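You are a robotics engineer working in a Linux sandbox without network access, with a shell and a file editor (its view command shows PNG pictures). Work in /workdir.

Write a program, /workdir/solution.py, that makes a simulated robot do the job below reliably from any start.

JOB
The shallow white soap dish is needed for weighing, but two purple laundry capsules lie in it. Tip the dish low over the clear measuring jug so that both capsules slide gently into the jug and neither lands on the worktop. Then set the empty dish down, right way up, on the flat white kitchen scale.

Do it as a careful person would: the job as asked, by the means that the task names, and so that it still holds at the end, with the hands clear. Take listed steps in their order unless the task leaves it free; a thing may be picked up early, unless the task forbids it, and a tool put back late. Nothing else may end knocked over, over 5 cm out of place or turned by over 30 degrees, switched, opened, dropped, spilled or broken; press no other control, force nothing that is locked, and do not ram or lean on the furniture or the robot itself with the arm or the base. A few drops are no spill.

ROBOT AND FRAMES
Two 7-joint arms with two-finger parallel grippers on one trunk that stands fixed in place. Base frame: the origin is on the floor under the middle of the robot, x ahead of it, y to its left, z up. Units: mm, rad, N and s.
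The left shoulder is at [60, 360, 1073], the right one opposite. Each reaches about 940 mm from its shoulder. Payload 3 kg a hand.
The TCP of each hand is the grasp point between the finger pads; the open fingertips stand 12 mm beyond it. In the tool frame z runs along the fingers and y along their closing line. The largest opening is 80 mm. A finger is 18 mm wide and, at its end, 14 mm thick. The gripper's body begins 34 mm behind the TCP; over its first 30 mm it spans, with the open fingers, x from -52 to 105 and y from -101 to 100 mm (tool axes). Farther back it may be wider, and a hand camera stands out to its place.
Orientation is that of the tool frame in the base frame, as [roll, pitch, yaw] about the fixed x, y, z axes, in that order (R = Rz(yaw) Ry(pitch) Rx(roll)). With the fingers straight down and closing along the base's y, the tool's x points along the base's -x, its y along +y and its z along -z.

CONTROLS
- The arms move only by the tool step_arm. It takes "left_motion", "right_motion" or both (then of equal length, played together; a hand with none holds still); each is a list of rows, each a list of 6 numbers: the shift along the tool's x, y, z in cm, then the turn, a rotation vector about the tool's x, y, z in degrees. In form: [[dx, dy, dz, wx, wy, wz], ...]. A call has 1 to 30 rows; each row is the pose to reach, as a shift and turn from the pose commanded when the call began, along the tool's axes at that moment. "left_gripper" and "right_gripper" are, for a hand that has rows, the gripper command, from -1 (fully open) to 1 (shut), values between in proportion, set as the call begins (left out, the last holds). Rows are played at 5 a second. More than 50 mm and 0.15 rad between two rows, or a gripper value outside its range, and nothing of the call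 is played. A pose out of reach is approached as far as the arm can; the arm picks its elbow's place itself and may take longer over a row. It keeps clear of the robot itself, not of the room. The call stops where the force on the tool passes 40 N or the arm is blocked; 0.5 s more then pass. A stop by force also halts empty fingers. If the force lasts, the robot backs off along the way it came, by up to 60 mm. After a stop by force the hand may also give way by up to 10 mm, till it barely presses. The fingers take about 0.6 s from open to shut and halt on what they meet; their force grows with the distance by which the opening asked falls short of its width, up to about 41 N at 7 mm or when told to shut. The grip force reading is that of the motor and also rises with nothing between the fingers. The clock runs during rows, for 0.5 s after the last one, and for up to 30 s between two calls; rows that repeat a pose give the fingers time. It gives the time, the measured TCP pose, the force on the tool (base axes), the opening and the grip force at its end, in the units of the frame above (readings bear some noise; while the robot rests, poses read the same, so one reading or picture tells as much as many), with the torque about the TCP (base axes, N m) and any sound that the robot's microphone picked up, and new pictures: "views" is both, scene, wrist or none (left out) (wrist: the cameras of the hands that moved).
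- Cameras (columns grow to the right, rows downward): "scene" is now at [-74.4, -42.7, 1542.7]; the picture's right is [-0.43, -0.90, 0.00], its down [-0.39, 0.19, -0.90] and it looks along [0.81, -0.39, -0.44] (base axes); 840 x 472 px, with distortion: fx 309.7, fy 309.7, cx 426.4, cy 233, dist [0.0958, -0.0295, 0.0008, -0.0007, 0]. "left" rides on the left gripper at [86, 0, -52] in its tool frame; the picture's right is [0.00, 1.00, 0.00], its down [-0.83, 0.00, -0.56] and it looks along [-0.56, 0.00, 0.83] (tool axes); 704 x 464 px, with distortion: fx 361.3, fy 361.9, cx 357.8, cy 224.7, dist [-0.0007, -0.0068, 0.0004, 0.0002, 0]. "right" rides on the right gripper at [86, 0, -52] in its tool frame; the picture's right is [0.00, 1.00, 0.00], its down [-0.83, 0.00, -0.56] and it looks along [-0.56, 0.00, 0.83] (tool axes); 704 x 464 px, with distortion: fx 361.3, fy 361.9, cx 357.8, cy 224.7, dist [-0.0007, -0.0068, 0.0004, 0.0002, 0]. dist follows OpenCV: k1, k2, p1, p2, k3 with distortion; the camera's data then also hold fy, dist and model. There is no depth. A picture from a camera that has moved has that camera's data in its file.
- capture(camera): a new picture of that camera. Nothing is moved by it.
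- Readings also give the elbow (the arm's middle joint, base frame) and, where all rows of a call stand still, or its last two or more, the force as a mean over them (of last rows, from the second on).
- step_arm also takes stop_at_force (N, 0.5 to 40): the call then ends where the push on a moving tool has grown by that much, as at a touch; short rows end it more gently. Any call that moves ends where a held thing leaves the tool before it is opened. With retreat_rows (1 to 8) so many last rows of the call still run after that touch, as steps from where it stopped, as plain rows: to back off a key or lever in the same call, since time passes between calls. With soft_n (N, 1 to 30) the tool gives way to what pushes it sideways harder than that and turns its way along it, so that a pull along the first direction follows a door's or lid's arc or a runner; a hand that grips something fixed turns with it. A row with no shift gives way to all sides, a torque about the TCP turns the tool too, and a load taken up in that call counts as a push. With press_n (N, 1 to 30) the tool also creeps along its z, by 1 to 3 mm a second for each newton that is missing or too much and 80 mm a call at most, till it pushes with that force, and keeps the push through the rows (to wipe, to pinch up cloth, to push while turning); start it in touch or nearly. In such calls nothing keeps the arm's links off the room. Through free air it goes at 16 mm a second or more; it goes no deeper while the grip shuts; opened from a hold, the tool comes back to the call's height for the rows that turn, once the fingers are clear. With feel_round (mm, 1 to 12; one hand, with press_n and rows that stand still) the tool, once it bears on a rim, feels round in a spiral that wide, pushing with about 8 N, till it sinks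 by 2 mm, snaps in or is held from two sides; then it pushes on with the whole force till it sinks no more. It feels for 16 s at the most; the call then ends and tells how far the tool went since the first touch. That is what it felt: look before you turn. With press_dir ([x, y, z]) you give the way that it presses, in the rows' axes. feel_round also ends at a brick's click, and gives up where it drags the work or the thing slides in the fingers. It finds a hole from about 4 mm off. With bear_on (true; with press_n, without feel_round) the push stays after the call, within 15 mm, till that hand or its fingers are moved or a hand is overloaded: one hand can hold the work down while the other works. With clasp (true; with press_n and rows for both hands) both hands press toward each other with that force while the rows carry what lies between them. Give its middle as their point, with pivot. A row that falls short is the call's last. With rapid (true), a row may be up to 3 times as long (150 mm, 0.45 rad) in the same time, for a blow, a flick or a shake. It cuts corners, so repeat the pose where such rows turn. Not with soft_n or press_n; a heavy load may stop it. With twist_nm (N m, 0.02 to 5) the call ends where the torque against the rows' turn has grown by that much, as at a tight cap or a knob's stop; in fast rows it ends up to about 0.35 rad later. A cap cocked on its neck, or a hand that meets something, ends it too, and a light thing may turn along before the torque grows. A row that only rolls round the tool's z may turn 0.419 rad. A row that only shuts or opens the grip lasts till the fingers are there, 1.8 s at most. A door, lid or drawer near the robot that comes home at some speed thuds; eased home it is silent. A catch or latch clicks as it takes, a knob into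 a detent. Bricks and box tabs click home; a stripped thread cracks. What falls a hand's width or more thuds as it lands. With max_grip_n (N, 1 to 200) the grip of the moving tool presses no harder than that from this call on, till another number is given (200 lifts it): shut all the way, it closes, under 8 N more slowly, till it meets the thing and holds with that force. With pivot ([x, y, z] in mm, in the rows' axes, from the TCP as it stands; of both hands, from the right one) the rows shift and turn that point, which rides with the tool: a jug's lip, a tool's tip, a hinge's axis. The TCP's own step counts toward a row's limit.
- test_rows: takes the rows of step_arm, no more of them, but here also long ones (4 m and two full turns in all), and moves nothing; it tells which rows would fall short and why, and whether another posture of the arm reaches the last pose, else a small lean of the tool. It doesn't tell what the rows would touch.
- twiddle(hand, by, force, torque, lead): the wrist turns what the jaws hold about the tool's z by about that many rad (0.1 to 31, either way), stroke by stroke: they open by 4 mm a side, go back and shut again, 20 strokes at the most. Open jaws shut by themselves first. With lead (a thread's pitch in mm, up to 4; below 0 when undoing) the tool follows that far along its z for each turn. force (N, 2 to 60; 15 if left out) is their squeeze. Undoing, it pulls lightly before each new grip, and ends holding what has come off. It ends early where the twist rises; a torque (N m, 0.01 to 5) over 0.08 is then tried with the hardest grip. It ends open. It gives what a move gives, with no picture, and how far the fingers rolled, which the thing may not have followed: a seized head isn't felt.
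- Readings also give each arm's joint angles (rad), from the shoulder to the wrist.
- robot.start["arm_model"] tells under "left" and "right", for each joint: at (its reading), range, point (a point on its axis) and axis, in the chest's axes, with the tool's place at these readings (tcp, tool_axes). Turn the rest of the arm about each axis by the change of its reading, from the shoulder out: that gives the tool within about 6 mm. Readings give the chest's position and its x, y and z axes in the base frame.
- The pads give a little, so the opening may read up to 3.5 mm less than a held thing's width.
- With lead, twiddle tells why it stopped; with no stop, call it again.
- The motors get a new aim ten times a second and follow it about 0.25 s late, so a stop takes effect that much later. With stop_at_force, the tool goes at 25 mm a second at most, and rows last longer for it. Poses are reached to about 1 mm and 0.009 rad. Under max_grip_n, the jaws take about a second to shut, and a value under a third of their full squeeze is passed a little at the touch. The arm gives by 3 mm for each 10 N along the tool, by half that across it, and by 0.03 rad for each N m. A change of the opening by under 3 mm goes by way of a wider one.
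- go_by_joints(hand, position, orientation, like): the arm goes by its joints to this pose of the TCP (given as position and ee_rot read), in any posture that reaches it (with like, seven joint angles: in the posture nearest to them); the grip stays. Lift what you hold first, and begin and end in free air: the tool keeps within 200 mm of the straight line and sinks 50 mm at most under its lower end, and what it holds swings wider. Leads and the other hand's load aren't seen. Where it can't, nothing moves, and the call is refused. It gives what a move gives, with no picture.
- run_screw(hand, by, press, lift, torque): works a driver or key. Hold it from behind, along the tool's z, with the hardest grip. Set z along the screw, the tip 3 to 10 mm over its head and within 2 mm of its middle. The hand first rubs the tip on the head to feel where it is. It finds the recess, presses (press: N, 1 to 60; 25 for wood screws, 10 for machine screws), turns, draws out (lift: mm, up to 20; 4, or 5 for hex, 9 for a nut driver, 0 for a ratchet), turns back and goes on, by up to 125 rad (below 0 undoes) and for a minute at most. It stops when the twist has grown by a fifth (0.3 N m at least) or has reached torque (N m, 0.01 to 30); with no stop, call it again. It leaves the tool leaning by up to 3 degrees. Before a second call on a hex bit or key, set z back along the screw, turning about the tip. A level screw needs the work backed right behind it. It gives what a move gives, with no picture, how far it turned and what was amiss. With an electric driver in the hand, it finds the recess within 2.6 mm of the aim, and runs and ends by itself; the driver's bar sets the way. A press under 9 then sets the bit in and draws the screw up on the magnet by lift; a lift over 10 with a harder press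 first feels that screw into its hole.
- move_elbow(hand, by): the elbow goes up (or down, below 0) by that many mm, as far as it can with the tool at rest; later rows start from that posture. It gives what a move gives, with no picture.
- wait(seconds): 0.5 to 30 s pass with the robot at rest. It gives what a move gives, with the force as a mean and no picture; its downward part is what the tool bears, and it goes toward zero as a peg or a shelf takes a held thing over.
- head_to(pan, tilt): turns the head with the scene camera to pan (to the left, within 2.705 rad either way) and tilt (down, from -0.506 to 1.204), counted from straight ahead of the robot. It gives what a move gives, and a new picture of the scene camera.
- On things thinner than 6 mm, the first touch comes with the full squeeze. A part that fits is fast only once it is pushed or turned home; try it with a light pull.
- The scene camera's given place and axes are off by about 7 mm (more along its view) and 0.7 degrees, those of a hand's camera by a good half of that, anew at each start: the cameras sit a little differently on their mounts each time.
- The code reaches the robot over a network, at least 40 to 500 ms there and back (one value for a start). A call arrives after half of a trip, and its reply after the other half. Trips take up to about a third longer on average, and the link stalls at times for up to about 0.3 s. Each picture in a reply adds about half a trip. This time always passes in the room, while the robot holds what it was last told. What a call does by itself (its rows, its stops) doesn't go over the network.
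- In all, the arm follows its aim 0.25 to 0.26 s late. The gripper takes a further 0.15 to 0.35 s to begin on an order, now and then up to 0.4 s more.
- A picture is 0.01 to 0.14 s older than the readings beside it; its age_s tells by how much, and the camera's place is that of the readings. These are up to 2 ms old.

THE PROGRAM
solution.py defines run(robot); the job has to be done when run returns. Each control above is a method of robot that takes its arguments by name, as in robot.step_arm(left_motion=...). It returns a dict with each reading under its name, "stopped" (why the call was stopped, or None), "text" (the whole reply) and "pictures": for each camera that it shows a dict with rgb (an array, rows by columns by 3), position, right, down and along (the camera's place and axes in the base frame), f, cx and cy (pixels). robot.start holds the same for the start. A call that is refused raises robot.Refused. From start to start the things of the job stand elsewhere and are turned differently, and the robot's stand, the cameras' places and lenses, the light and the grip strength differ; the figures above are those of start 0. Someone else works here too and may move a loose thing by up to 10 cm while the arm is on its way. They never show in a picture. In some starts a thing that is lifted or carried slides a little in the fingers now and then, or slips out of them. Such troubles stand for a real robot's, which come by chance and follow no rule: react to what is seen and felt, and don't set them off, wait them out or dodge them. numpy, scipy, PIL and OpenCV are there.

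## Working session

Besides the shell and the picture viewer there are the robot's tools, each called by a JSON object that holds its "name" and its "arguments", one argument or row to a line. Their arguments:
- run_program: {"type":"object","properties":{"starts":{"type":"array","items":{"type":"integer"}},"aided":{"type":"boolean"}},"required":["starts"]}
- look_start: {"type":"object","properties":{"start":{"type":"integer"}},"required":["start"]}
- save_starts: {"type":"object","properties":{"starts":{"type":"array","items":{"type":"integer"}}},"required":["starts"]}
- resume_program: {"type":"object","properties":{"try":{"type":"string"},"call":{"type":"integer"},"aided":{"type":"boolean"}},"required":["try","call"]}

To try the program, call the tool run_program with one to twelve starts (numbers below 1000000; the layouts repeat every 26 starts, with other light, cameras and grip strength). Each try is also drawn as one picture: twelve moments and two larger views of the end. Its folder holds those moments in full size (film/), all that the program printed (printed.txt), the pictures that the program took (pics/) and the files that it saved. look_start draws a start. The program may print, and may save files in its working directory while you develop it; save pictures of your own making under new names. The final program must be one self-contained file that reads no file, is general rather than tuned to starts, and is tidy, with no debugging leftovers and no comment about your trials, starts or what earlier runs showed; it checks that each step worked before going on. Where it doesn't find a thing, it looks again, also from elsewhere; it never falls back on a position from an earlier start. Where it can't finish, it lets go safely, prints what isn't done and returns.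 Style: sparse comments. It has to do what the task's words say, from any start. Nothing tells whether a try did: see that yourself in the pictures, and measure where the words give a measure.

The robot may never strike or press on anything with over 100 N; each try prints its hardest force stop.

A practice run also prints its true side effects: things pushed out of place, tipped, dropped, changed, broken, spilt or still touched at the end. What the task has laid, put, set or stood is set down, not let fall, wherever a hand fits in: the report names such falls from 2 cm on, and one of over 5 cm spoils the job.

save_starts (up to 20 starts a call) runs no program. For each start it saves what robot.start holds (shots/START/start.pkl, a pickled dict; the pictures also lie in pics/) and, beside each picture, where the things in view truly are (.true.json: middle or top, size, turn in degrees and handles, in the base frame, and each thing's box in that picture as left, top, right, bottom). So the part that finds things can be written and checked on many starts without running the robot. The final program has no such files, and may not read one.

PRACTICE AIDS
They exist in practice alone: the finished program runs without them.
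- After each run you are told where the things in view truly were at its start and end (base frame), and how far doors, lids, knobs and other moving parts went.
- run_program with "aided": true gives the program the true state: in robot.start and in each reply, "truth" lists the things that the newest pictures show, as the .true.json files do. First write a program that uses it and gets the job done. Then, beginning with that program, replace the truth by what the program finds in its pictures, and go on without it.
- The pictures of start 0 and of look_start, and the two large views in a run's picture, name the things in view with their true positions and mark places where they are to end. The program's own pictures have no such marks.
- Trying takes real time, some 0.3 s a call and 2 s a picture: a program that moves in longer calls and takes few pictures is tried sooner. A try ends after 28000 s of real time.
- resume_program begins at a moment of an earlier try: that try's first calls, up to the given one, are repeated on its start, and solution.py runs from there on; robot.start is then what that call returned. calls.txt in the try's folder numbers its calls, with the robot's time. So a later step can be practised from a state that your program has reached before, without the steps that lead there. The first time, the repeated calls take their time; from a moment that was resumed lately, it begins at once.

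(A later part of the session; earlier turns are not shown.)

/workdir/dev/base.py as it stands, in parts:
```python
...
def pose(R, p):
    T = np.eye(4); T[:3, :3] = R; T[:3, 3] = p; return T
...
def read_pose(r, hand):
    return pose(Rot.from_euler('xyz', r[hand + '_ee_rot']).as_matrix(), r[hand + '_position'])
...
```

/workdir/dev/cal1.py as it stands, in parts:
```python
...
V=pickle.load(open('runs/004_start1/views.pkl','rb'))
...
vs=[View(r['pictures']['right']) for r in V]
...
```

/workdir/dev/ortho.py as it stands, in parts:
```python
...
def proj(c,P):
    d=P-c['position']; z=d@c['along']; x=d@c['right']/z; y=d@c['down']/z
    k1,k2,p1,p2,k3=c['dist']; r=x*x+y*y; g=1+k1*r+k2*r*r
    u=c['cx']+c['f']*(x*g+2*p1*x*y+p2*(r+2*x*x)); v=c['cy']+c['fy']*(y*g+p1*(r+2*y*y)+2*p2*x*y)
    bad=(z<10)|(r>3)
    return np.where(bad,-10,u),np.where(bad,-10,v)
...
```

```bash
cd /workdir; cat >> dev/cal1.py <<'EOF'
print([r['pictures']['right']['age_s'] for r in V]); print(repr(V[3]['pictures']['right']['along'][0]),V[3]['pictures']['right']['position'][0], vs[0].K, vs[0].dist)
n=len(vs); Ms={k:m[::3] for k,m in Mx.items()}
def solve2(intr,sp,sr):
    def hit(i,Pw,x):
        v=vs[i]
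        d=(Pw-v.T[:3,3])@v.T[:3,:3]; d=d/d[:,2:]
        r2=(d[:,:2]**2).sum(1)[:,None]
        d[:,:2]=d[:,:2]*(1+x[7:9]/100+x[11]/100*r2)+x[9:11]/360
        e=x[12+6*i:18+6*i]
        T=v.T@pose(Rot.from_rotvec(np.radians(x[3:6]+e[3:])).as_matrix(),x[:3]+e[:3])
        d=d@T[:3,:3].T; return T[:2,3]+d[:,:2]*((x[6]-T[2,3])/d[:,2])[:,None]
    def res(x):
        return np.concatenate([(hit(i,m[:,0],x)-hit(j,m[:,1],x)).ravel()/0.15 for (i,j),m in Ms.items()]+[x[:3]/3,x[3:6]/0.3,x[7:12]/intr,(x[12:].reshape(-1,6)/([sp]*3+[sr]*3)).ravel()])
    x=np.zeros(12+6*n); x[6]=911
    s=least_squares(res,x,loss='soft_l1',max_nfev=25)
    print(s.x[:12],np.median(np.abs(s.fun))*0.15); print(s.x[12:].reshape(-1,6))
solve2(2,0.5,0.1)
EOF
sed -i 's/^solve(range(11)).*$//' dev/cal1.py; python3 dev/cal1.py | tail -16
```

```text
[0.094, 0.073, 0.1, 0.091, 0.072, 0.095, 0.088, 0.1, 0.099, 0.082, 0.103]
np.float64(0.6151) 474.7 [[361.3   0.  357.8]
 [  0.  361.9 224.7]
 [  0.    0.    1. ]] [-0.   -0.01  0.    0.    0.  ]
[  38.74   -5.56  151.02   -0.37   -0.52   -0.12 1002.87   -2.02   -1.76    1.62   -3.53   -0.79] 0.07988504421842892
[[-34.9   37.09  34.12   0.14  -0.24   0.02]
 [-35.86  10.67 -50.78   0.05  -0.01   0.04]
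 [-34.48  53.57 -61.3   -0.44  -0.04   0.14]
 [-35.81  77.9   -0.74  -0.7    0.07   0.12]
 [-37.14  76.98  -5.03  -0.48  -0.16   0.02]
 [ 71.86 -30.66 103.74   0.17   0.02  -0.02]
 [ 24.44 -29.72  13.95  -0.36  -0.05  -0.1 ]
 [ 56.54 -11.5   38.81  -0.23   0.19  -0.16]
 [ 69.61 -21.17  19.08   0.02   0.22  -0.1 ]
 [ 71.4  -47.88  51.77   0.52   0.1   -0.05]
 [-48.96 -98.09 -25.46   0.52  -0.38   0.06]]
```

```bash
cd /workdir; python3 - <<'EOF'
s=open('dev/cal1.py').read()
s=s[:s.index('def solve2')]
s+='''
def solve2(intr,sp,sr,ids=range(n),show=True):
    def cam(i,x):
        e=x[12+6*i:18+6*i]
        return vs[i].T@pose(Rot.from_rotvec(np.radians(x[3:6]+e[3:])).as_matrix(),x[:3]+e[:3])
    def hit(i,Pw,x):
        v=vs[i]
        d=(Pw-v.T[:3,3])@v.T[:3,:3]; d=d/d[:,2:]
        r2=(d[:,:2]**2).sum(1)[:,None]
        d[:,:2]=d[:,:2]*(1+x[7:9]/100+x[11]/100*r2)+x[9:11]/360
        T=cam(i,x)
        d=d@T[:3,:3].T; return T[:2,3]+d[:,:2]*((x[6]-T[2,3])/d[:,2])[:,None]
    def res(x):
        r=np.concatenate([(hit(i,m[:,0],x)-hit(j,m[:,1],x)).ravel()/(cam(i,x)[2,3]+cam(j,x)[2,3]-2*x[6])*600/0.15 for (i,j),m in Ms.items() if i in ids and j in ids])
        r=r/(1+(r/2)**2)**0.25
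        return np.concatenate([r,x[:3]/3,x[3:6]/0.3,x[7:12]/intr,(x[12:].reshape(-1,6)/([sp]*3+[sr]*3)).ravel()])
    x=np.zeros(12+6*n); x[6]=911
    s=least_squares(res,x,max_nfev=25)
    print(s.x[:12],np.median(np.abs(s.fun))*0.15,s.cost)
    if show: print(s.x[12:].reshape(-1,6))
solve2(2,0.5,0.1)
solve2(0.001,0.5,0.1)
'''
open('dev/cal1.py','w').write(s)
EOF
python3 dev/cal1.py | tail -24
```

```text
[ -0.63   4.48  -1.69  -0.44  -0.35  -0.01 913.61  -1.16  -0.93   0.86  -2.52  -0.34] 0.09170856972266117 17733.356477484453
[[ 0.56  0.47  0.52  0.22 -0.09 -0.01]
 [-0.89 -0.2  -0.02  0.31  0.09 -0.05]
 [-0.65 -0.34  0.33 -0.05 -0.07  0.1 ]
 [-0.85  0.44  1.66 -0.38 -0.01  0.07]
 [-0.25 -0.46  1.01 -0.31 -0.08  0.01]
 [ 0.53  0.82 -1.45  0.04  0.04  0.03]
 [ 0.7  -0.8  -0.38 -0.22 -0.08 -0.01]
 [ 0.79 -0.28 -0.13 -0.14  0.11 -0.1 ]
 [ 0.36 -0.69 -0.15  0.05  0.13 -0.06]
 [-0.11  1.43 -0.07  0.31  0.11 -0.  ]
 [-0.2  -0.27 -1.37  0.12 -0.17  0.03]]
[ -0.14   2.11   1.08  -0.34  -0.24  -0.01 910.85  -0.     0.     0.     0.    -0.  ] 0.08265403292787406 17997.66601786593
[[ 0.83  0.19  0.73  0.16 -0.05 -0.04]
 [-0.74 -0.14  0.25  0.13  0.18 -0.08]
 [-0.15  0.1   0.09  0.18 -0.06  0.09]
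 [-0.32  0.42  0.64 -0.09  0.    0.06]
 [-0.48 -0.13  0.28 -0.07  0.04 -0.01]
 [ 0.08 -0.12 -1.02 -0.1  -0.03  0.05]
 [ 0.45 -0.71  0.01 -0.14 -0.09  0.05]
 [ 0.38 -0.24  0.27 -0.06  0.06 -0.08]
 [-0.03 -0.41  0.3   0.05  0.03 -0.06]
 [ 0.03  0.4   0.01 -0.02 -0.06  0.02]
 [-0.04  0.71 -1.53 -0.1  -0.06 -0.01]]
```

```bash
cd /workdir; cat > dev/fing.py <<'EOF'
import sys; sys.path.insert(0,'dev')
from base import *
from ortho import proj
ims=[]
for s,h in [(0,'right'),(1,'right'),(2,'left'),(3,'left'),(7,'right'),(9,'left')]:
    st=pickle.load(open(f'shots/{s}/start.pkl','rb')); c=st['pictures'][h]; T=read_pose(st,h); w=st[h+'_grip_width']/2
    im=((c['rgb'][...,::-1]/255.)**0.6*255).astype('u1')
    k=4
    big=cv2.resize(im,None,fx=k,fy=k,interpolation=cv2.INTER_CUBIC)
    for sg in (-1,1):
        P=np.array([[9,sg*(w+14),12],[9,sg*w,12],[9,sg*w,-10],[-9,sg*w,12],[-9,sg*w,-10]])@T[:3,:3].T+T[:3,3]
        u,v=proj({k_:np.array(x) for k_,x in c.items()},P)
        for a,b in zip(u,v): cv2.circle(big,(int((a+.5)*k),int((b+.5)*k)),3,(0,0,255),-1)
    ims.append(np.hstack([big[315*k:440*k,125*k:245*k],big[315*k:440*k,470*k:590*k]]))
cv2.imwrite('pics/a.png',np.vstack([np.hstack(ims[i:i+2]) for i in range(0,6,2)]))
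EOF
python3 dev/fing.py
```

```text
(no output)
```

View /workdir/pics/a.png

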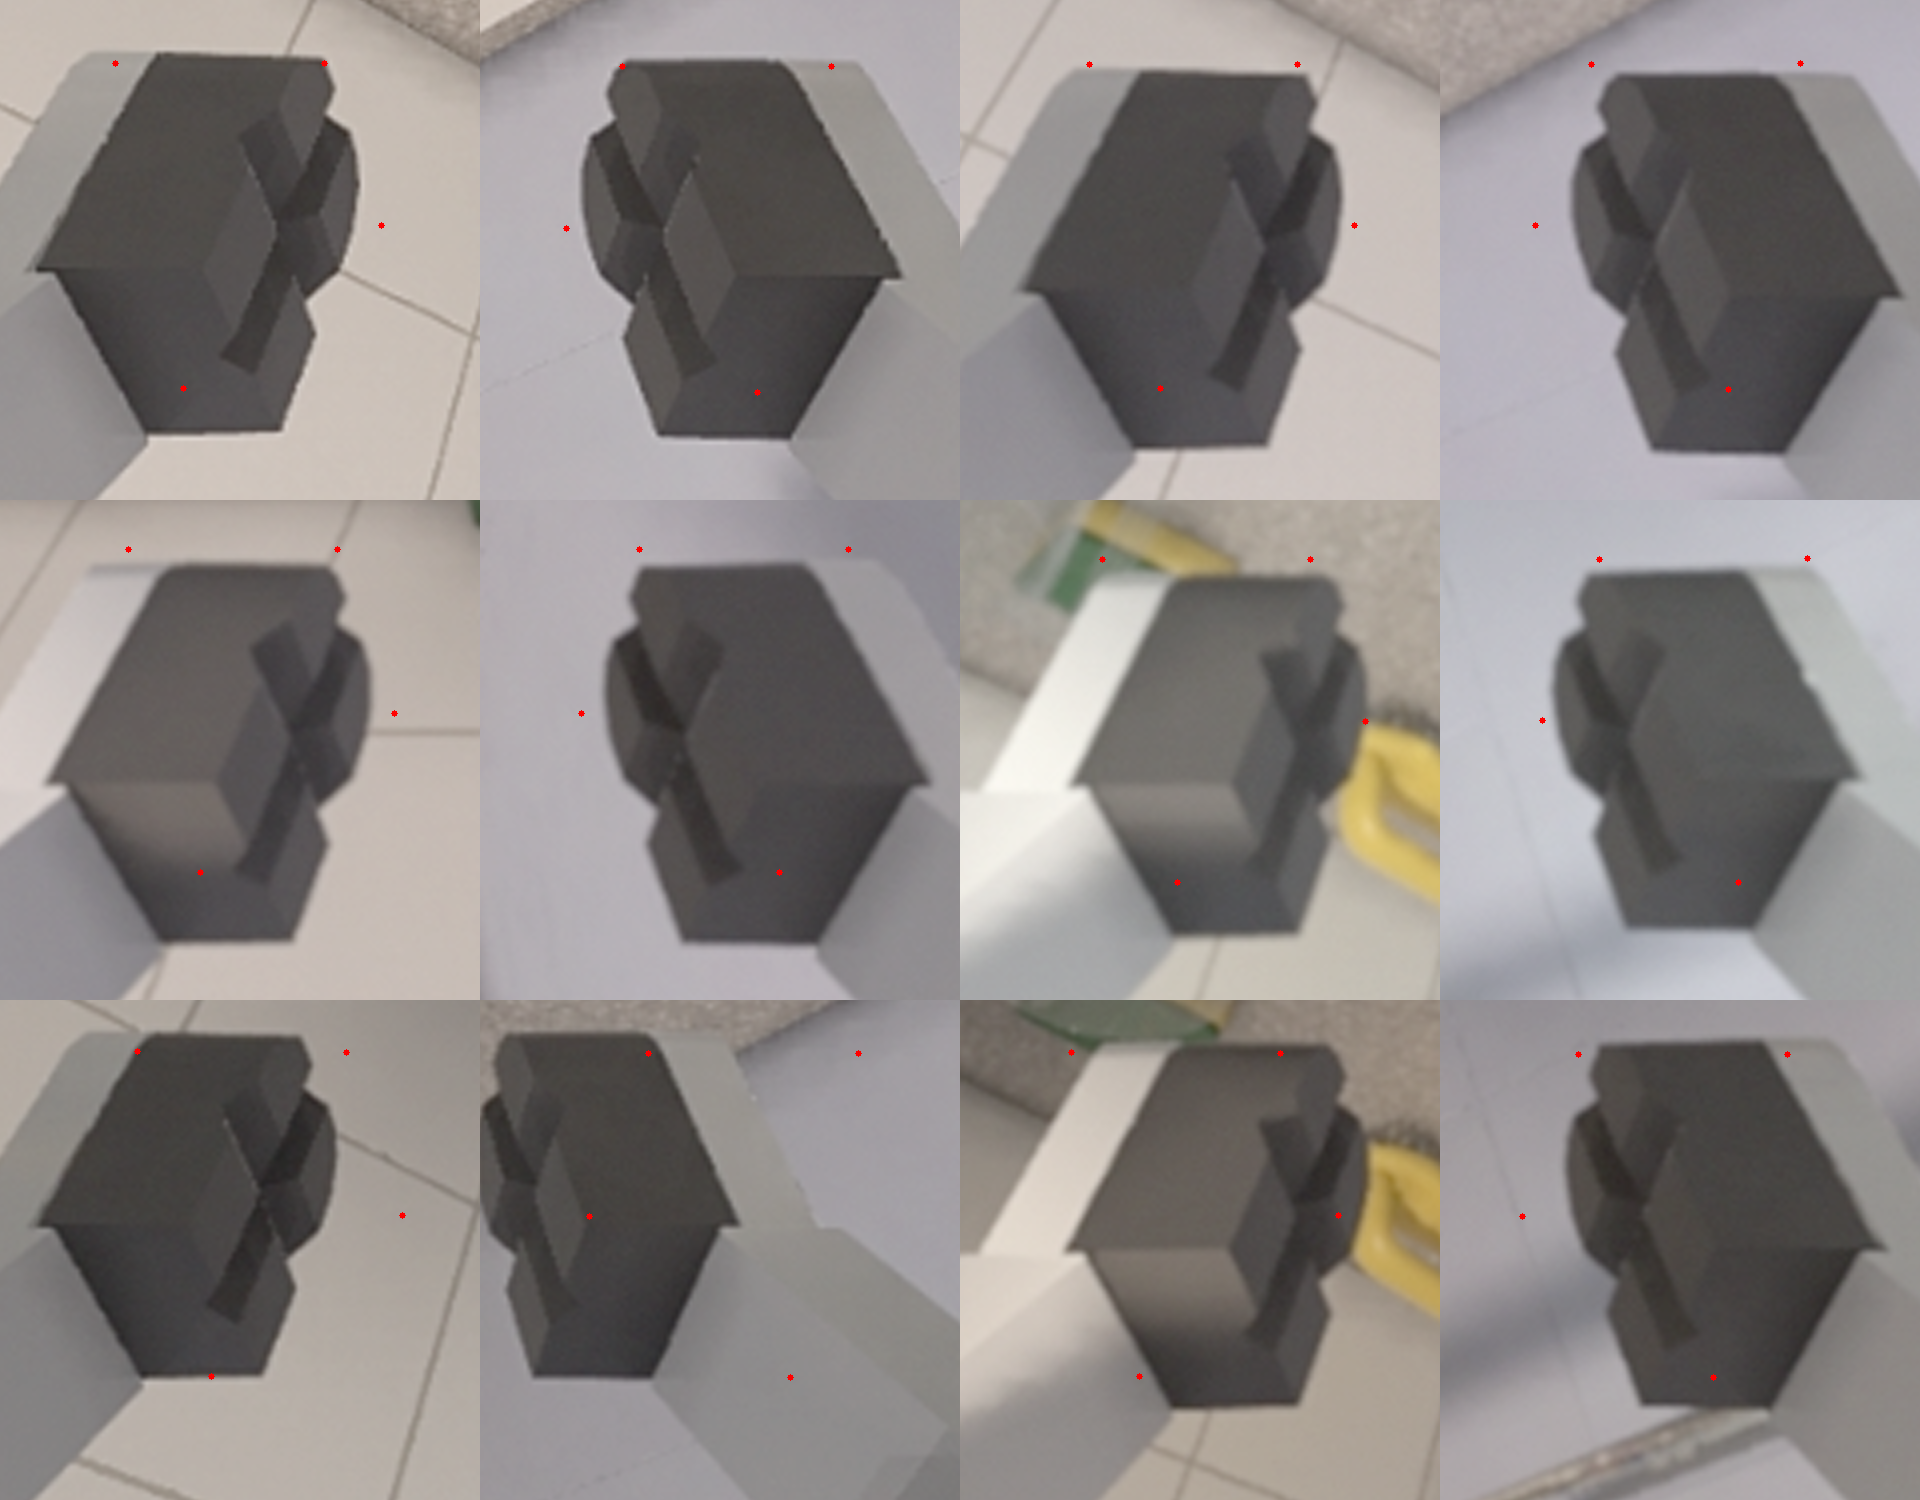

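```bash
cd /workdir; mkdir -p src; cat > src/a_geom.py <<'EOF'
"""Tip two laundry capsules from a soap dish into a jug, then set the dish on the scale."""
import itertools
import math

import cv2
import numpy as np
from scipy.spatial.transform import Rotation

X, Y, Z = np.eye(3)
HANDS = ('left', 'right')


def rot(axis, degrees):
    """A 4x4 turn about an axis through the origin."""
    return pose(Rotation.from_rotvec(axis * math.radians(degrees)).as_matrix(), (0, 0, 0))


def shift(x, y, z):
    return pose(np.eye(3), (x, y, z))


def pose(axes, position):
    T = np.tile(np.eye(4), np.shape(position)[:-1] + (1, 1))
    T[..., :3, :3], T[..., :3, 3] = axes, position
    return T


def offset(x):
    """Poses from rows of three shifts (mm) and a rotation vector (degrees)."""
    return pose(Rotation.from_rotvec(np.radians(x[..., 3:])).as_matrix(), x[..., :3])


def carry(T, points):
    return points @ np.swapaxes(T[..., :3, :3], -1, -2) + T[..., None, :3, 3]


def heading(vector):
    return math.degrees(math.atan2(vector[1], vector[0]))


def wrap(degrees):
    return (degrees + 180) % 360 - 180
EOF
cat > dev/pad1.py <<'EOF'
import sys,pickle; sys.path.insert(0,'src')
from a_geom import *
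np.set_printoptions(precision=1,suppress=True,linewidth=200)
st=pickle.load(open('shots/0/start.pkl','rb')); c=st['pictures']['right']
T=pose(Rotation.from_euler('xyz',st['right_ee_rot']).as_matrix(),st['right_position'])
C=np.linalg.inv(T)@pose(np.array([c['right'],c['down'],c['along']]).T,c['position'])
print(C)
L=[(157,54,9),(322,59,9),(335,88,7),(327,117,5),(350,130,0),(360,185,-9),(342,268,-9),(305,298,-9),(316,333,-9),(282,431,-9),(148,434,-9),(55,270,9),(37,268,9)]
R=[(783,61,9),(622,62,9),(606,92,7),(615,121,5),(591,135,0),(582,190,-9),(598,272,-9),(634,302,-9),(623,338,-9),(657,436,-9),(791,438,-9),(884,279,9),(901,277,9)]
def back(u,v,x):
    d=C[:3,:3]@np.array([(u-c['cx'])/c['f'],(v-c['cy'])/c['fy'],1]); return C[:3,3]+d*(x-C[0,3])/d[0]
for (u,v,x),(a,b,_) in zip(L,R):
    p=back(125+u/4-.5,315+v/4-.5,x); q=back(470+(a-480)/4-.5,315+b/4-.5,x); print(p,q,(p*[1,-1,1]+q)/2-[0,40,0])
EOF
python3 dev/pad1.py; python3 - <<'EOF'
import pickle,numpy as np
st=pickle.load(open('/workdir/shots/0/start.pkl','rb')); print(st['arm_model']['right']['range']); print(st['arm_model']['right']['point'],st['arm_model']['right']['tcp']); print({k:v for k,v in st['pictures']['right'].items() if k!='rgb'})
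EOF
```

```text
[[  0.   -0.8  -0.6  86.7]
 [  1.    0.   -0.    0.8]
 [  0.   -0.6   0.8 -52. ]
 [  0.    0.    0.    1. ]]
[  9.  -51.6  12.8] [ 9.  51.  12.5] [ 9.  11.3 12.6]
[  9.  -40.3  12.4] [ 9.  40.2 12.4] [ 9.   0.2 12.4]
[  7.  -39.6  11.6] [ 7.  39.3 11.5] [ 7.  -0.5 11.6]
[  5.  -40.4  10.8] [ 5.  40.1 10.7] [ 5.   0.2 10.8]
[  0.  -40.9  13.6] [ 0.  40.4 13.4] [ 0.   0.6 13.5]
[ -9.  -42.8  15.4] [-9.  42.2 15.2] [-9.   2.5 15.3]
[ -9.  -41.8   8.6] [-9.  41.3  8.5] [-9.   1.5  8.6]
[ -9.  -43.6   6.3] [-9.  43.1  6.2] [-9.   3.4  6.3]
[ -9.  -41.9   3.7] [-9.  41.4  3.6] [-9.   1.7  3.7]
[ -9.  -41.8  -2.9] [-9.  41.4 -3.1] [-9.   1.6 -3. ]
[ -9.  -50.5  -3.2] [-9.  50.1 -3.2] [-9.  10.3 -3.2]
[  9.  -50.5  -3. ] [ 9.  50.1 -3.3] [ 9.  10.3 -3.1]
[  9.  -51.6  -2.8] [ 9.  51.2 -3.2] [ 9.  11.4 -3. ]
[[-2.86234, 2.86234], [-1.72788, 1.72788], [-2.86234, 2.86234], [0.10472, 3.03687], [-2.86234, 2.86234], [-0.57596, 3.12414], [-3.64774, 2.07694]]
[[60.0, -360.0, 0.0], [60.0, -360.0, 0.0], [-59.4, -368.6, 292.4], [15.5, -353.3, 323.5], [318.2, -286.0, 564.5], [318.2, -286.0, 564.5], [404.3, -268.1, 457.5]] [404.3, -268.1, 357.5]
{'position': array([ 317.7, -267.3, 1482.5]), 'right': array([ 0.    ,  1.    , -0.0014]), 'down': array([8.272e-01, 8.000e-04, 5.618e-01]), 'along': array([ 0.5618, -0.0011, -0.8272]), 'f': 361.3, 'cx': 357.8, 'cy': 224.7, 'fy': 361.9, 'dist': array([-0.0007, -0.0068,  0.0004,  0.0002,  0.    ]), 'model': 'radial', 'age_s': 0.046}
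```

```bash
cd /workdir; cat > src/b_vision.py <<'EOF'
from a_geom import *
# ---------------------------------------------------------------- pictures

# Outline of the black finger pad as the hand camera sees it: tool x, y beyond the opening, z.
PAD = np.array([(9, 11.3, 12.5), (9, 0.2, 12.4), (7, -0.5, 11.6), (5, 0.2, 10.8), (2, -0.3, 12.1),
                (-3, -0.1, 11.1), (-6, 0.2, 6.7), (-2, 0.2, 2.0), (-5, 0, 1.4), (-9, 1.6, -3.1),
                (-9, 10.3, -3.1), (9, 10.3, -3.1)])
FINGER = np.array([(x, y, z) for x in (-11, 11)
                   for y, z in ((-1, 14), (18, 14), (-1, -4), (24, -4), (12, -34), (36, -34))])


class View:
    """A picture with its camera; `mount` corrects the camera's reported pose."""

    def __init__(self, picture, mount=np.eye(4)):
        axes = np.array([picture['right'], picture['down'], picture['along']]).T
        self.pose = pose(axes, picture['position']) @ mount
        self.lens = np.array([[picture['f'], 0, picture['cx']],
                              [0, picture.get('fy', picture['f']), picture['cy']], [0, 0, 1]])
        self.dist = np.array(picture.get('dist', np.zeros(5)), float)
        self.rgb = picture['rgb'][..., :3].astype(np.float32) + 6
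        self.open = np.ones(self.rgb.shape[:2], np.uint8)
        self.maps = {}

    def project(self, points):
        x, y, z = np.moveaxis(carry(np.linalg.inv(self.pose), points).astype(np.float32), -1, 0)
        ahead = z > 5
        x, y = x / np.maximum(z, 5), y / np.maximum(z, 5)
        k1, k2, p1, p2 = map(float, self.dist[:4])
        r = np.minimum(x * x + y * y, 3)
        gain = 1 + r * (k1 + k2 * r)
        u = x * gain + 2 * p1 * x * y + p2 * (r + 2 * x * x)
        v = y * gain + 2 * p2 * x * y + p1 * (r + 2 * y * y)
        (f, _, cx), (_, fy, cy) = self.lens[:2].tolist()
        return np.where(ahead, u * f + cx, -1e3), v * fy + cy

    def rays(self, pixels):
        flat = cv2.undistortPoints(np.array(pixels, float).reshape(-1, 1, 2), self.lens, self.dist)[:, 0]
        rays = np.c_[flat, np.ones(len(flat))] @ self.pose[:3, :3].T
        return rays / np.linalg.norm(rays, axis=1, keepdims=True)

    def region(self, points):
        """The pixels inside the outline of these points."""
        pixels = np.c_[self.project(points)]
        pixels = pixels[pixels[:, 0] != -1e3].clip(-2e4, 2e4).round().astype(np.int32)
        mask = np.zeros_like(self.open)
        if len(pixels) > 2:
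            cv2.fillConvexPoly(mask, cv2.convexHull(pixels), 1)
        return mask > 0

    def hide(self, points):
        self.open[self.region(points)] = 0
        self.maps.clear()

    def channel(self, name, blur):
        """A log intensity or colour ratio; NaN where the view is blocked."""
        if (name, blur) not in self.maps:
            red, green, blue = np.moveaxis(np.log(cv2.GaussianBlur(self.rgb, (0, 0), blur)), -1, 0)
            image = {'light': (red + green + blue) / 3, 'tint': green - red,
                     'purple': np.minimum(red, blue) - green}[name]
            self.maps[name, blur] = np.where(self.open, image, np.nan).astype(np.float32)
        return self.maps[name, blur]

    def distance(self, point):
        return float(np.linalg.norm(point - self.pose[:3, 3]))

    def blur(self, near, mm):
        """The blur, in coarse steps, that spans so many mm at a point."""
        pixels = mm * self.lens[0, 0] / self.distance(near)
        return 2 ** (round(2 * math.log2(np.clip(pixels, 0.7, 16))) / 2)

    def sample(self, name, blur, points):
        u, v = self.project(points.reshape(-1, points.shape[-2], 3))
        return cv2.remap(self.channel(name, blur), u, v, cv2.INTER_LINEAR,
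                         borderValue=np.nan).reshape(points.shape[:-1])


def outline(corners, count):
    """Evenly spaced points round a closed flat polygon."""
    loop = np.vstack([corners, corners[:1]])
    run = np.r_[0, np.linalg.norm(np.diff(loop, axis=0), axis=1).cumsum()]
    at = (np.arange(count) + 0.5) * run[-1] / count
    return np.stack([np.interp(at, run, c) for c in loop.T], -1)


def climb(score, start, spread, rounds=12, batch=160):
    """Maximise a batched score by sampling round the best candidates so far."""
    random = np.random.default_rng(0)
    best, top = np.array(start, float), -np.inf
    mean, cover = best, np.diag(np.square(spread, dtype=float))
    for _ in range(rounds):
        trial = np.vstack([best, random.multivariate_normal(mean, cover, batch)])
        values = score(trial)
        elite = trial[np.argsort(-values)[:batch // 8]]
        best, top = elite[0], values.max()
        cover = 0.25 * cover + 0.75 * (elite - mean).T @ (elite - mean) / len(elite)
        mean = elite.mean(0)
    return best, float(top)


def grid(*ranges):
    return np.stack(np.meshgrid(*ranges, indexing='ij'), -1).reshape(-1, len(ranges)).astype(float)


def peaks(score, trial, apart, count):
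    """The best few rows of trial that differ from each other by more than `apart`."""
    values = np.concatenate([score(trial[i:i + 4000]) for i in range(0, len(trial), 4000)])
    found = []
    while len(found) < count and np.isfinite(values.max()):
        found.append(trial[values.argmax()])
        values[(np.abs(trial - found[-1]) <= apart).all(1)] = -np.inf
    return found


def calibrate(picture, tool, opening):
    """The correction of a hand camera's pose that puts the finger pads where they are seen."""
    view = View(picture)
    edge = outline(PAD, 70)
    sight = carry(np.linalg.inv(tool), view.pose[None, :3, 3])
    inside, outside = [], []
    for side in (-1, 1):
        points = (edge + Y * opening / 2) * (1, side, 1)
        normals = side * np.cross(np.roll(points, -1, 0) - np.roll(points, 1, 0), points - sight)
        normals /= np.linalg.norm(normals, axis=1, keepdims=True)
        inside.append(points - 0.4 * normals)
        outside.append(points + 0.4 * normals)
    probes = carry(np.linalg.inv(view.pose) @ tool, np.vstack(inside + outside))

    def error(x):
        return offset(np.c_[x[:, :3], np.zeros((len(x), 2)), x[:, 3]])

    def score(x, blur):
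        dark, light = np.split(view.sample('light', blur, carry(view.pose @ error(x), probes)), 2, -1)
        return np.nan_to_num(np.tanh((light - dark) * blur / 0.3)).mean(-1)

    steps = np.arange(-10, 10.1, 1)
    x = peaks(lambda x: score(x, 2.0), grid(steps, steps, 1.4 * steps, [0]), 0, 1)[0]
    x, quality = climb(lambda x: score(x, 1.0), x, (0.7, 0.7, 1.5, 0.4))
    return np.linalg.inv(error(x[None])[0]), quality
EOF
cat > dev/lib.py <<'EOF'
import sys,pickle,json,time,glob,os
sys.path[:0]=['/workdir/src','/workdir/dev']
from b_vision import *
np.set_printoptions(precision=2,suppress=True,linewidth=200)
def tool_of(r,h): return pose(Rotation.from_euler('xyz',r[h+'_ee_rot']).as_matrix(),r[h+'_position'])
def load(s): return pickle.load(open(f'/workdir/shots/{s}/start.pkl','rb'))
def truth(s):
    T={}
    for c in ['scene','right','left']:
        for t in json.load(open(f'/workdir/shots/{s}/pics/000_{c}.true.json'))['things']: T.setdefault(t['name'],t)
    return T
def x6(T): return np.r_[T[:3,3],np.degrees(Rotation.from_matrix(T[:3,:3]).as_rotvec())]
def mont(ims,cols,out='/workdir/pics/a.png'):
    ims=list(ims)
    while len(ims)%cols: ims.append(ims[0]*0)
    cv2.imwrite(out,np.vstack([np.hstack(ims[i:i+cols]) for i in range(0,len(ims),cols)]))
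def bgr(v): return (v.rgb-6).clip(0,255).astype('u1')[...,::-1].copy()
def dots(im,v,P,col=(0,0,255),k=1,o=(0,0),r=1):
    u,w=v.project(P)
    for a,b in zip(u.ravel(),w.ravel()):
        if abs(a)<2000 and abs(b)<2000: cv2.circle(im,(int(((a-o[0]+.5)*k-.5)*16),int(((b-o[1]+.5)*k-.5)*16)),int(r*16),col,-1,cv2.LINE_AA,4)
EOF
cat > dev/t_cal.py <<'EOF'
from lib import *
A=[];t=time.time()
for s in range(30):
    st=load(s)
    for h in HANDS:
        M,q=calibrate(st['pictures'][h],tool_of(st,h),st[h+'_grip_width']); A.append(np.r_[x6(M),q])
A=np.array(A); print(A[:8]); print(A.mean(0),A.std(0),np.abs(A).max(0),np.sort(A[:,6])[:6],(time.time()-t)/60)
V=pickle.load(open('runs/004_start1/views.pkl','rb'))
for r in V:
    M,q=calibrate(r['pictures']['right'],tool_of(r,'right'),r['right_grip_width']); print(x6(M),round(q,2),r['right_grip_width'])
EOF
python3 dev/t_cal.py
```

```text
[[  1.93   2.09   4.45   0.     0.    -0.25   0.19]
 [ 10.86  -5.31  -8.57   0.     0.     0.97   0.17]
 [  9.9   -7.14  -8.3    0.     0.    -0.1    0.21]
 [  9.36  -7.73  -8.55   0.     0.     0.4    0.17]
 [  5.83  -6.96 -13.52   0.     0.    -4.5    0.28]
 [ 10.12  -2.17   1.54   0.     0.    -0.6    0.2 ]
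 [  9.23  -7.04 -10.69   0.     0.    -1.42   0.23]
 [ 13.95   6.76   6.28   0.     0.     1.74   0.19]]
[ 1.4  -0.08 -2.12  0.    0.   -0.02  0.19] [8.18 6.57 9.16 0.   0.   1.1  0.03] [13.95 11.62 17.06  0.    0.    4.5   0.28] [0.11 0.12 0.13 0.13 0.14 0.14] 0.11223149299621582
[ 9.19 -7.79 -5.21  0.    0.   -1.92] 0.23 80.1
[10.68 -4.97 -5.92  0.    0.    0.16] 0.16 80.1
[ 8.99 -8.06 -8.96  0.    0.   -0.11] 0.17 80.1
[-6.43 -4.16  0.95  0.    0.    0.15] 0.18 80.1
[ 8.51 -9.06 -9.74  0.    0.   -0.61] 0.15 80.1
[ 9.44 -6.06 -7.9   0.    0.    0.9 ] 0.17 80.1
[ -9.75  -2.79 -12.89   0.     0.     0.6 ] 0.16 80.1
[ -9.76  -3.38 -13.27   0.     0.     0.96] 0.15 80.1
[ 9.4  -6.39 -8.24  0.    0.    0.88] 0.15 80.1
[-1.32  0.93 13.74  0.    0.   -0.64] 0.19 80.1
[-1.11  1.11 13.9   0.    0.    0.11] 0.17 80.1
```

```bash
cd /workdir; sed -i 's/normals = side \* np.cross(np.roll(points, -1, 0) - np.roll(points, 1, 0), points - sight)/normals = side * np.cross(points - sight, np.roll(points, -1, 0) - np.roll(points, 1, 0))/' src/b_vision.py; python3 dev/t_cal.py
```

```text
[[ 1.64  0.3  -8.09  0.    0.   -0.6   0.96]
 [ 0.2   0.39  0.87  0.    0.   -0.07  0.98]
 [-2.27  2.19 -4.16  0.    0.    0.09  0.98]
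 [-1.   -0.32  1.65  0.    0.   -0.15  0.98]
 [-0.03 -0.94  1.24  0.    0.   -0.08  0.99]
 [-1.63 -3.58  3.81  0.    0.   -0.5   0.97]
 [-0.26 -1.97 -2.55  0.    0.    0.3   0.97]
 [-2.49 -4.86  7.77  0.    0.   -0.13  0.97]]
[ 0.38 -2.58 -0.95  0.    0.   -0.04  0.97] [2.33 2.5  5.28 0.   0.   0.25 0.01] [ 7.11  8.31 15.14  0.    0.    0.66  0.99] [0.94 0.96 0.96 0.96 0.96 0.96] 0.10653343598047892
[-1.19  0.    1.66  0.    0.   -0.05] 0.98 80.1
[-0.94 -0.04  0.86  0.    0.   -0.16] 0.94 80.1
[-1.12 -0.45  1.42  0.    0.   -0.14] 0.98 80.1
[-0.43 -0.49  1.97  0.    0.   -0.08] 0.98 80.1
[-1.49 -0.53  1.59  0.    0.   -0.06] 0.98 80.1
[-1.24 -0.22  1.6   0.    0.   -0.17] 0.98 80.1
[-0.76 -0.6   1.86  0.    0.   -0.15] 0.97 80.1
[-0.89 -0.65  2.    0.    0.   -0.14] 0.99 80.1
[-1.24 -0.21  1.61  0.    0.   -0.02] 0.98 80.1
[-1.22 -0.1   1.56  0.    0.   -0.12] 0.96 80.1
[-1.26 -0.51  1.43  0.    0.   -0.  ] 0.98 80.1
```

```bash
cd /workdir; python3 - <<'EOF'
import sys; sys.path.insert(0,'dev')
from lib import *
d=2.7*np.array([-0.8272,0,-0.5618])+0.3*np.array([-0.5618,0,0.8272])
print(repr((PAD+d).round(1).tolist()))
s=open('src/b_vision.py').read()
i=s.index('PAD = np.array'); j=s.index('FINGER =')
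P=(PAD+d).round(1)
rows=['('+', '.join(str(float(x)) for x in p)+')' for p in P]
s=s[:i]+'PAD = np.array(['+(',\n                '.join(', '.join(rows[k:k+4]) for k in range(0,12,4)))+'])\n'+s[j:]
open('src/b_vision.py','w').write(s)
EOF
python3 dev/t_cal.py | sed -n 9,11p
cat > dev/t_ortho.py <<'EOF'
from lib import *
V=pickle.load(open('runs/004_start1/views.pkl','rb')); st=load(1); T=truth(1)
M,q=calibrate(st['pictures']['right'],tool_of(st,'right'),80)
D=T['soap dish']; print(D,T['kitchen scale pan'],[ (k,v) for k,v in T.items() if 'scale' in k])
def orth(v,W,z,hx,hy,k):
    g=grid(np.arange(-hy,hy,1/k),np.arange(-hx,hx,1/k))[:,::-1]; P=carry(W,np.c_[g,np.full(len(g),z)]).reshape(2*hy*k,2*hx*k,3)
    u,w=v.project(P); im=cv2.remap(bgr(v),u,w,cv2.INTER_CUBIC)
    for x in range(-hx,hx,10):
        for y in range(-hy,hy,10): cv2.circle(im,((x+hx)*k,(y+hy)*k),1,(0,0,255),-1)
    return im
W=shift(*D['centre'][:2],910)@rot(Z,45)
mont([orth(View(V[i]['pictures']['right'],M),W,24,80,60,6) for i in (1,2,0,9)],2)
S=T['kitchen scale pan']['top']; W=shift(*S)@rot(Z,-45)
mont([orth(View(V[i]['pictures']['right'],M),W,0,140,100,3) for i in (10,9,5,8)],2,'pics/b.png')
EOF
python3 dev/t_ortho.py
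```

```text
[[6.6, 11.3, 11.2], [6.6, 0.2, 11.1], [4.6, -0.5, 10.3], [2.6, 0.2, 9.5], [-0.4, -0.3, 10.8], [-5.4, -0.1, 9.8], [-8.4, 0.2, 5.4], [-4.4, 0.2, 0.7], [-7.4, 0.0, 0.1], [-11.4, 1.6, -4.4], [-11.4, 10.3, -4.4], [6.6, 10.3, -4.4]]
[ 0.38  0.13 -0.68  0.    0.   -0.04  0.97] [2.33 2.5  5.28 0.   0.   0.25 0.01] [ 7.1   5.68 14.88  0.    0.    0.64  0.99] [0.94 0.96 0.96 0.96 0.96 0.96] 0.1077663501103719
[-1.18  2.72  1.94  0.    0.   -0.05] 0.98 80.1
[-0.93  2.67  1.13  0.    0.   -0.15] 0.94 80.1
{'name': 'soap dish', 'centre': [623.0, -171.0, 922.0], 'size': [125.0, 90.0, 24.0], 'yaw': 45.0, 'tilt': 0, 'foot_top_z': [910.0, 934.0], 'box': [293, 297, 353, 333]} {'name': 'kitchen scale pan', 'top': [820.0, -84.0, 928.0], 'size': [146.0, 140.0], 'yaw': -135.0} [('kitchen scale pan', {'name': 'kitchen scale pan', 'top': [820.0, -84.0, 928.0], 'size': [146.0, 140.0], 'yaw': -135.0})]
```

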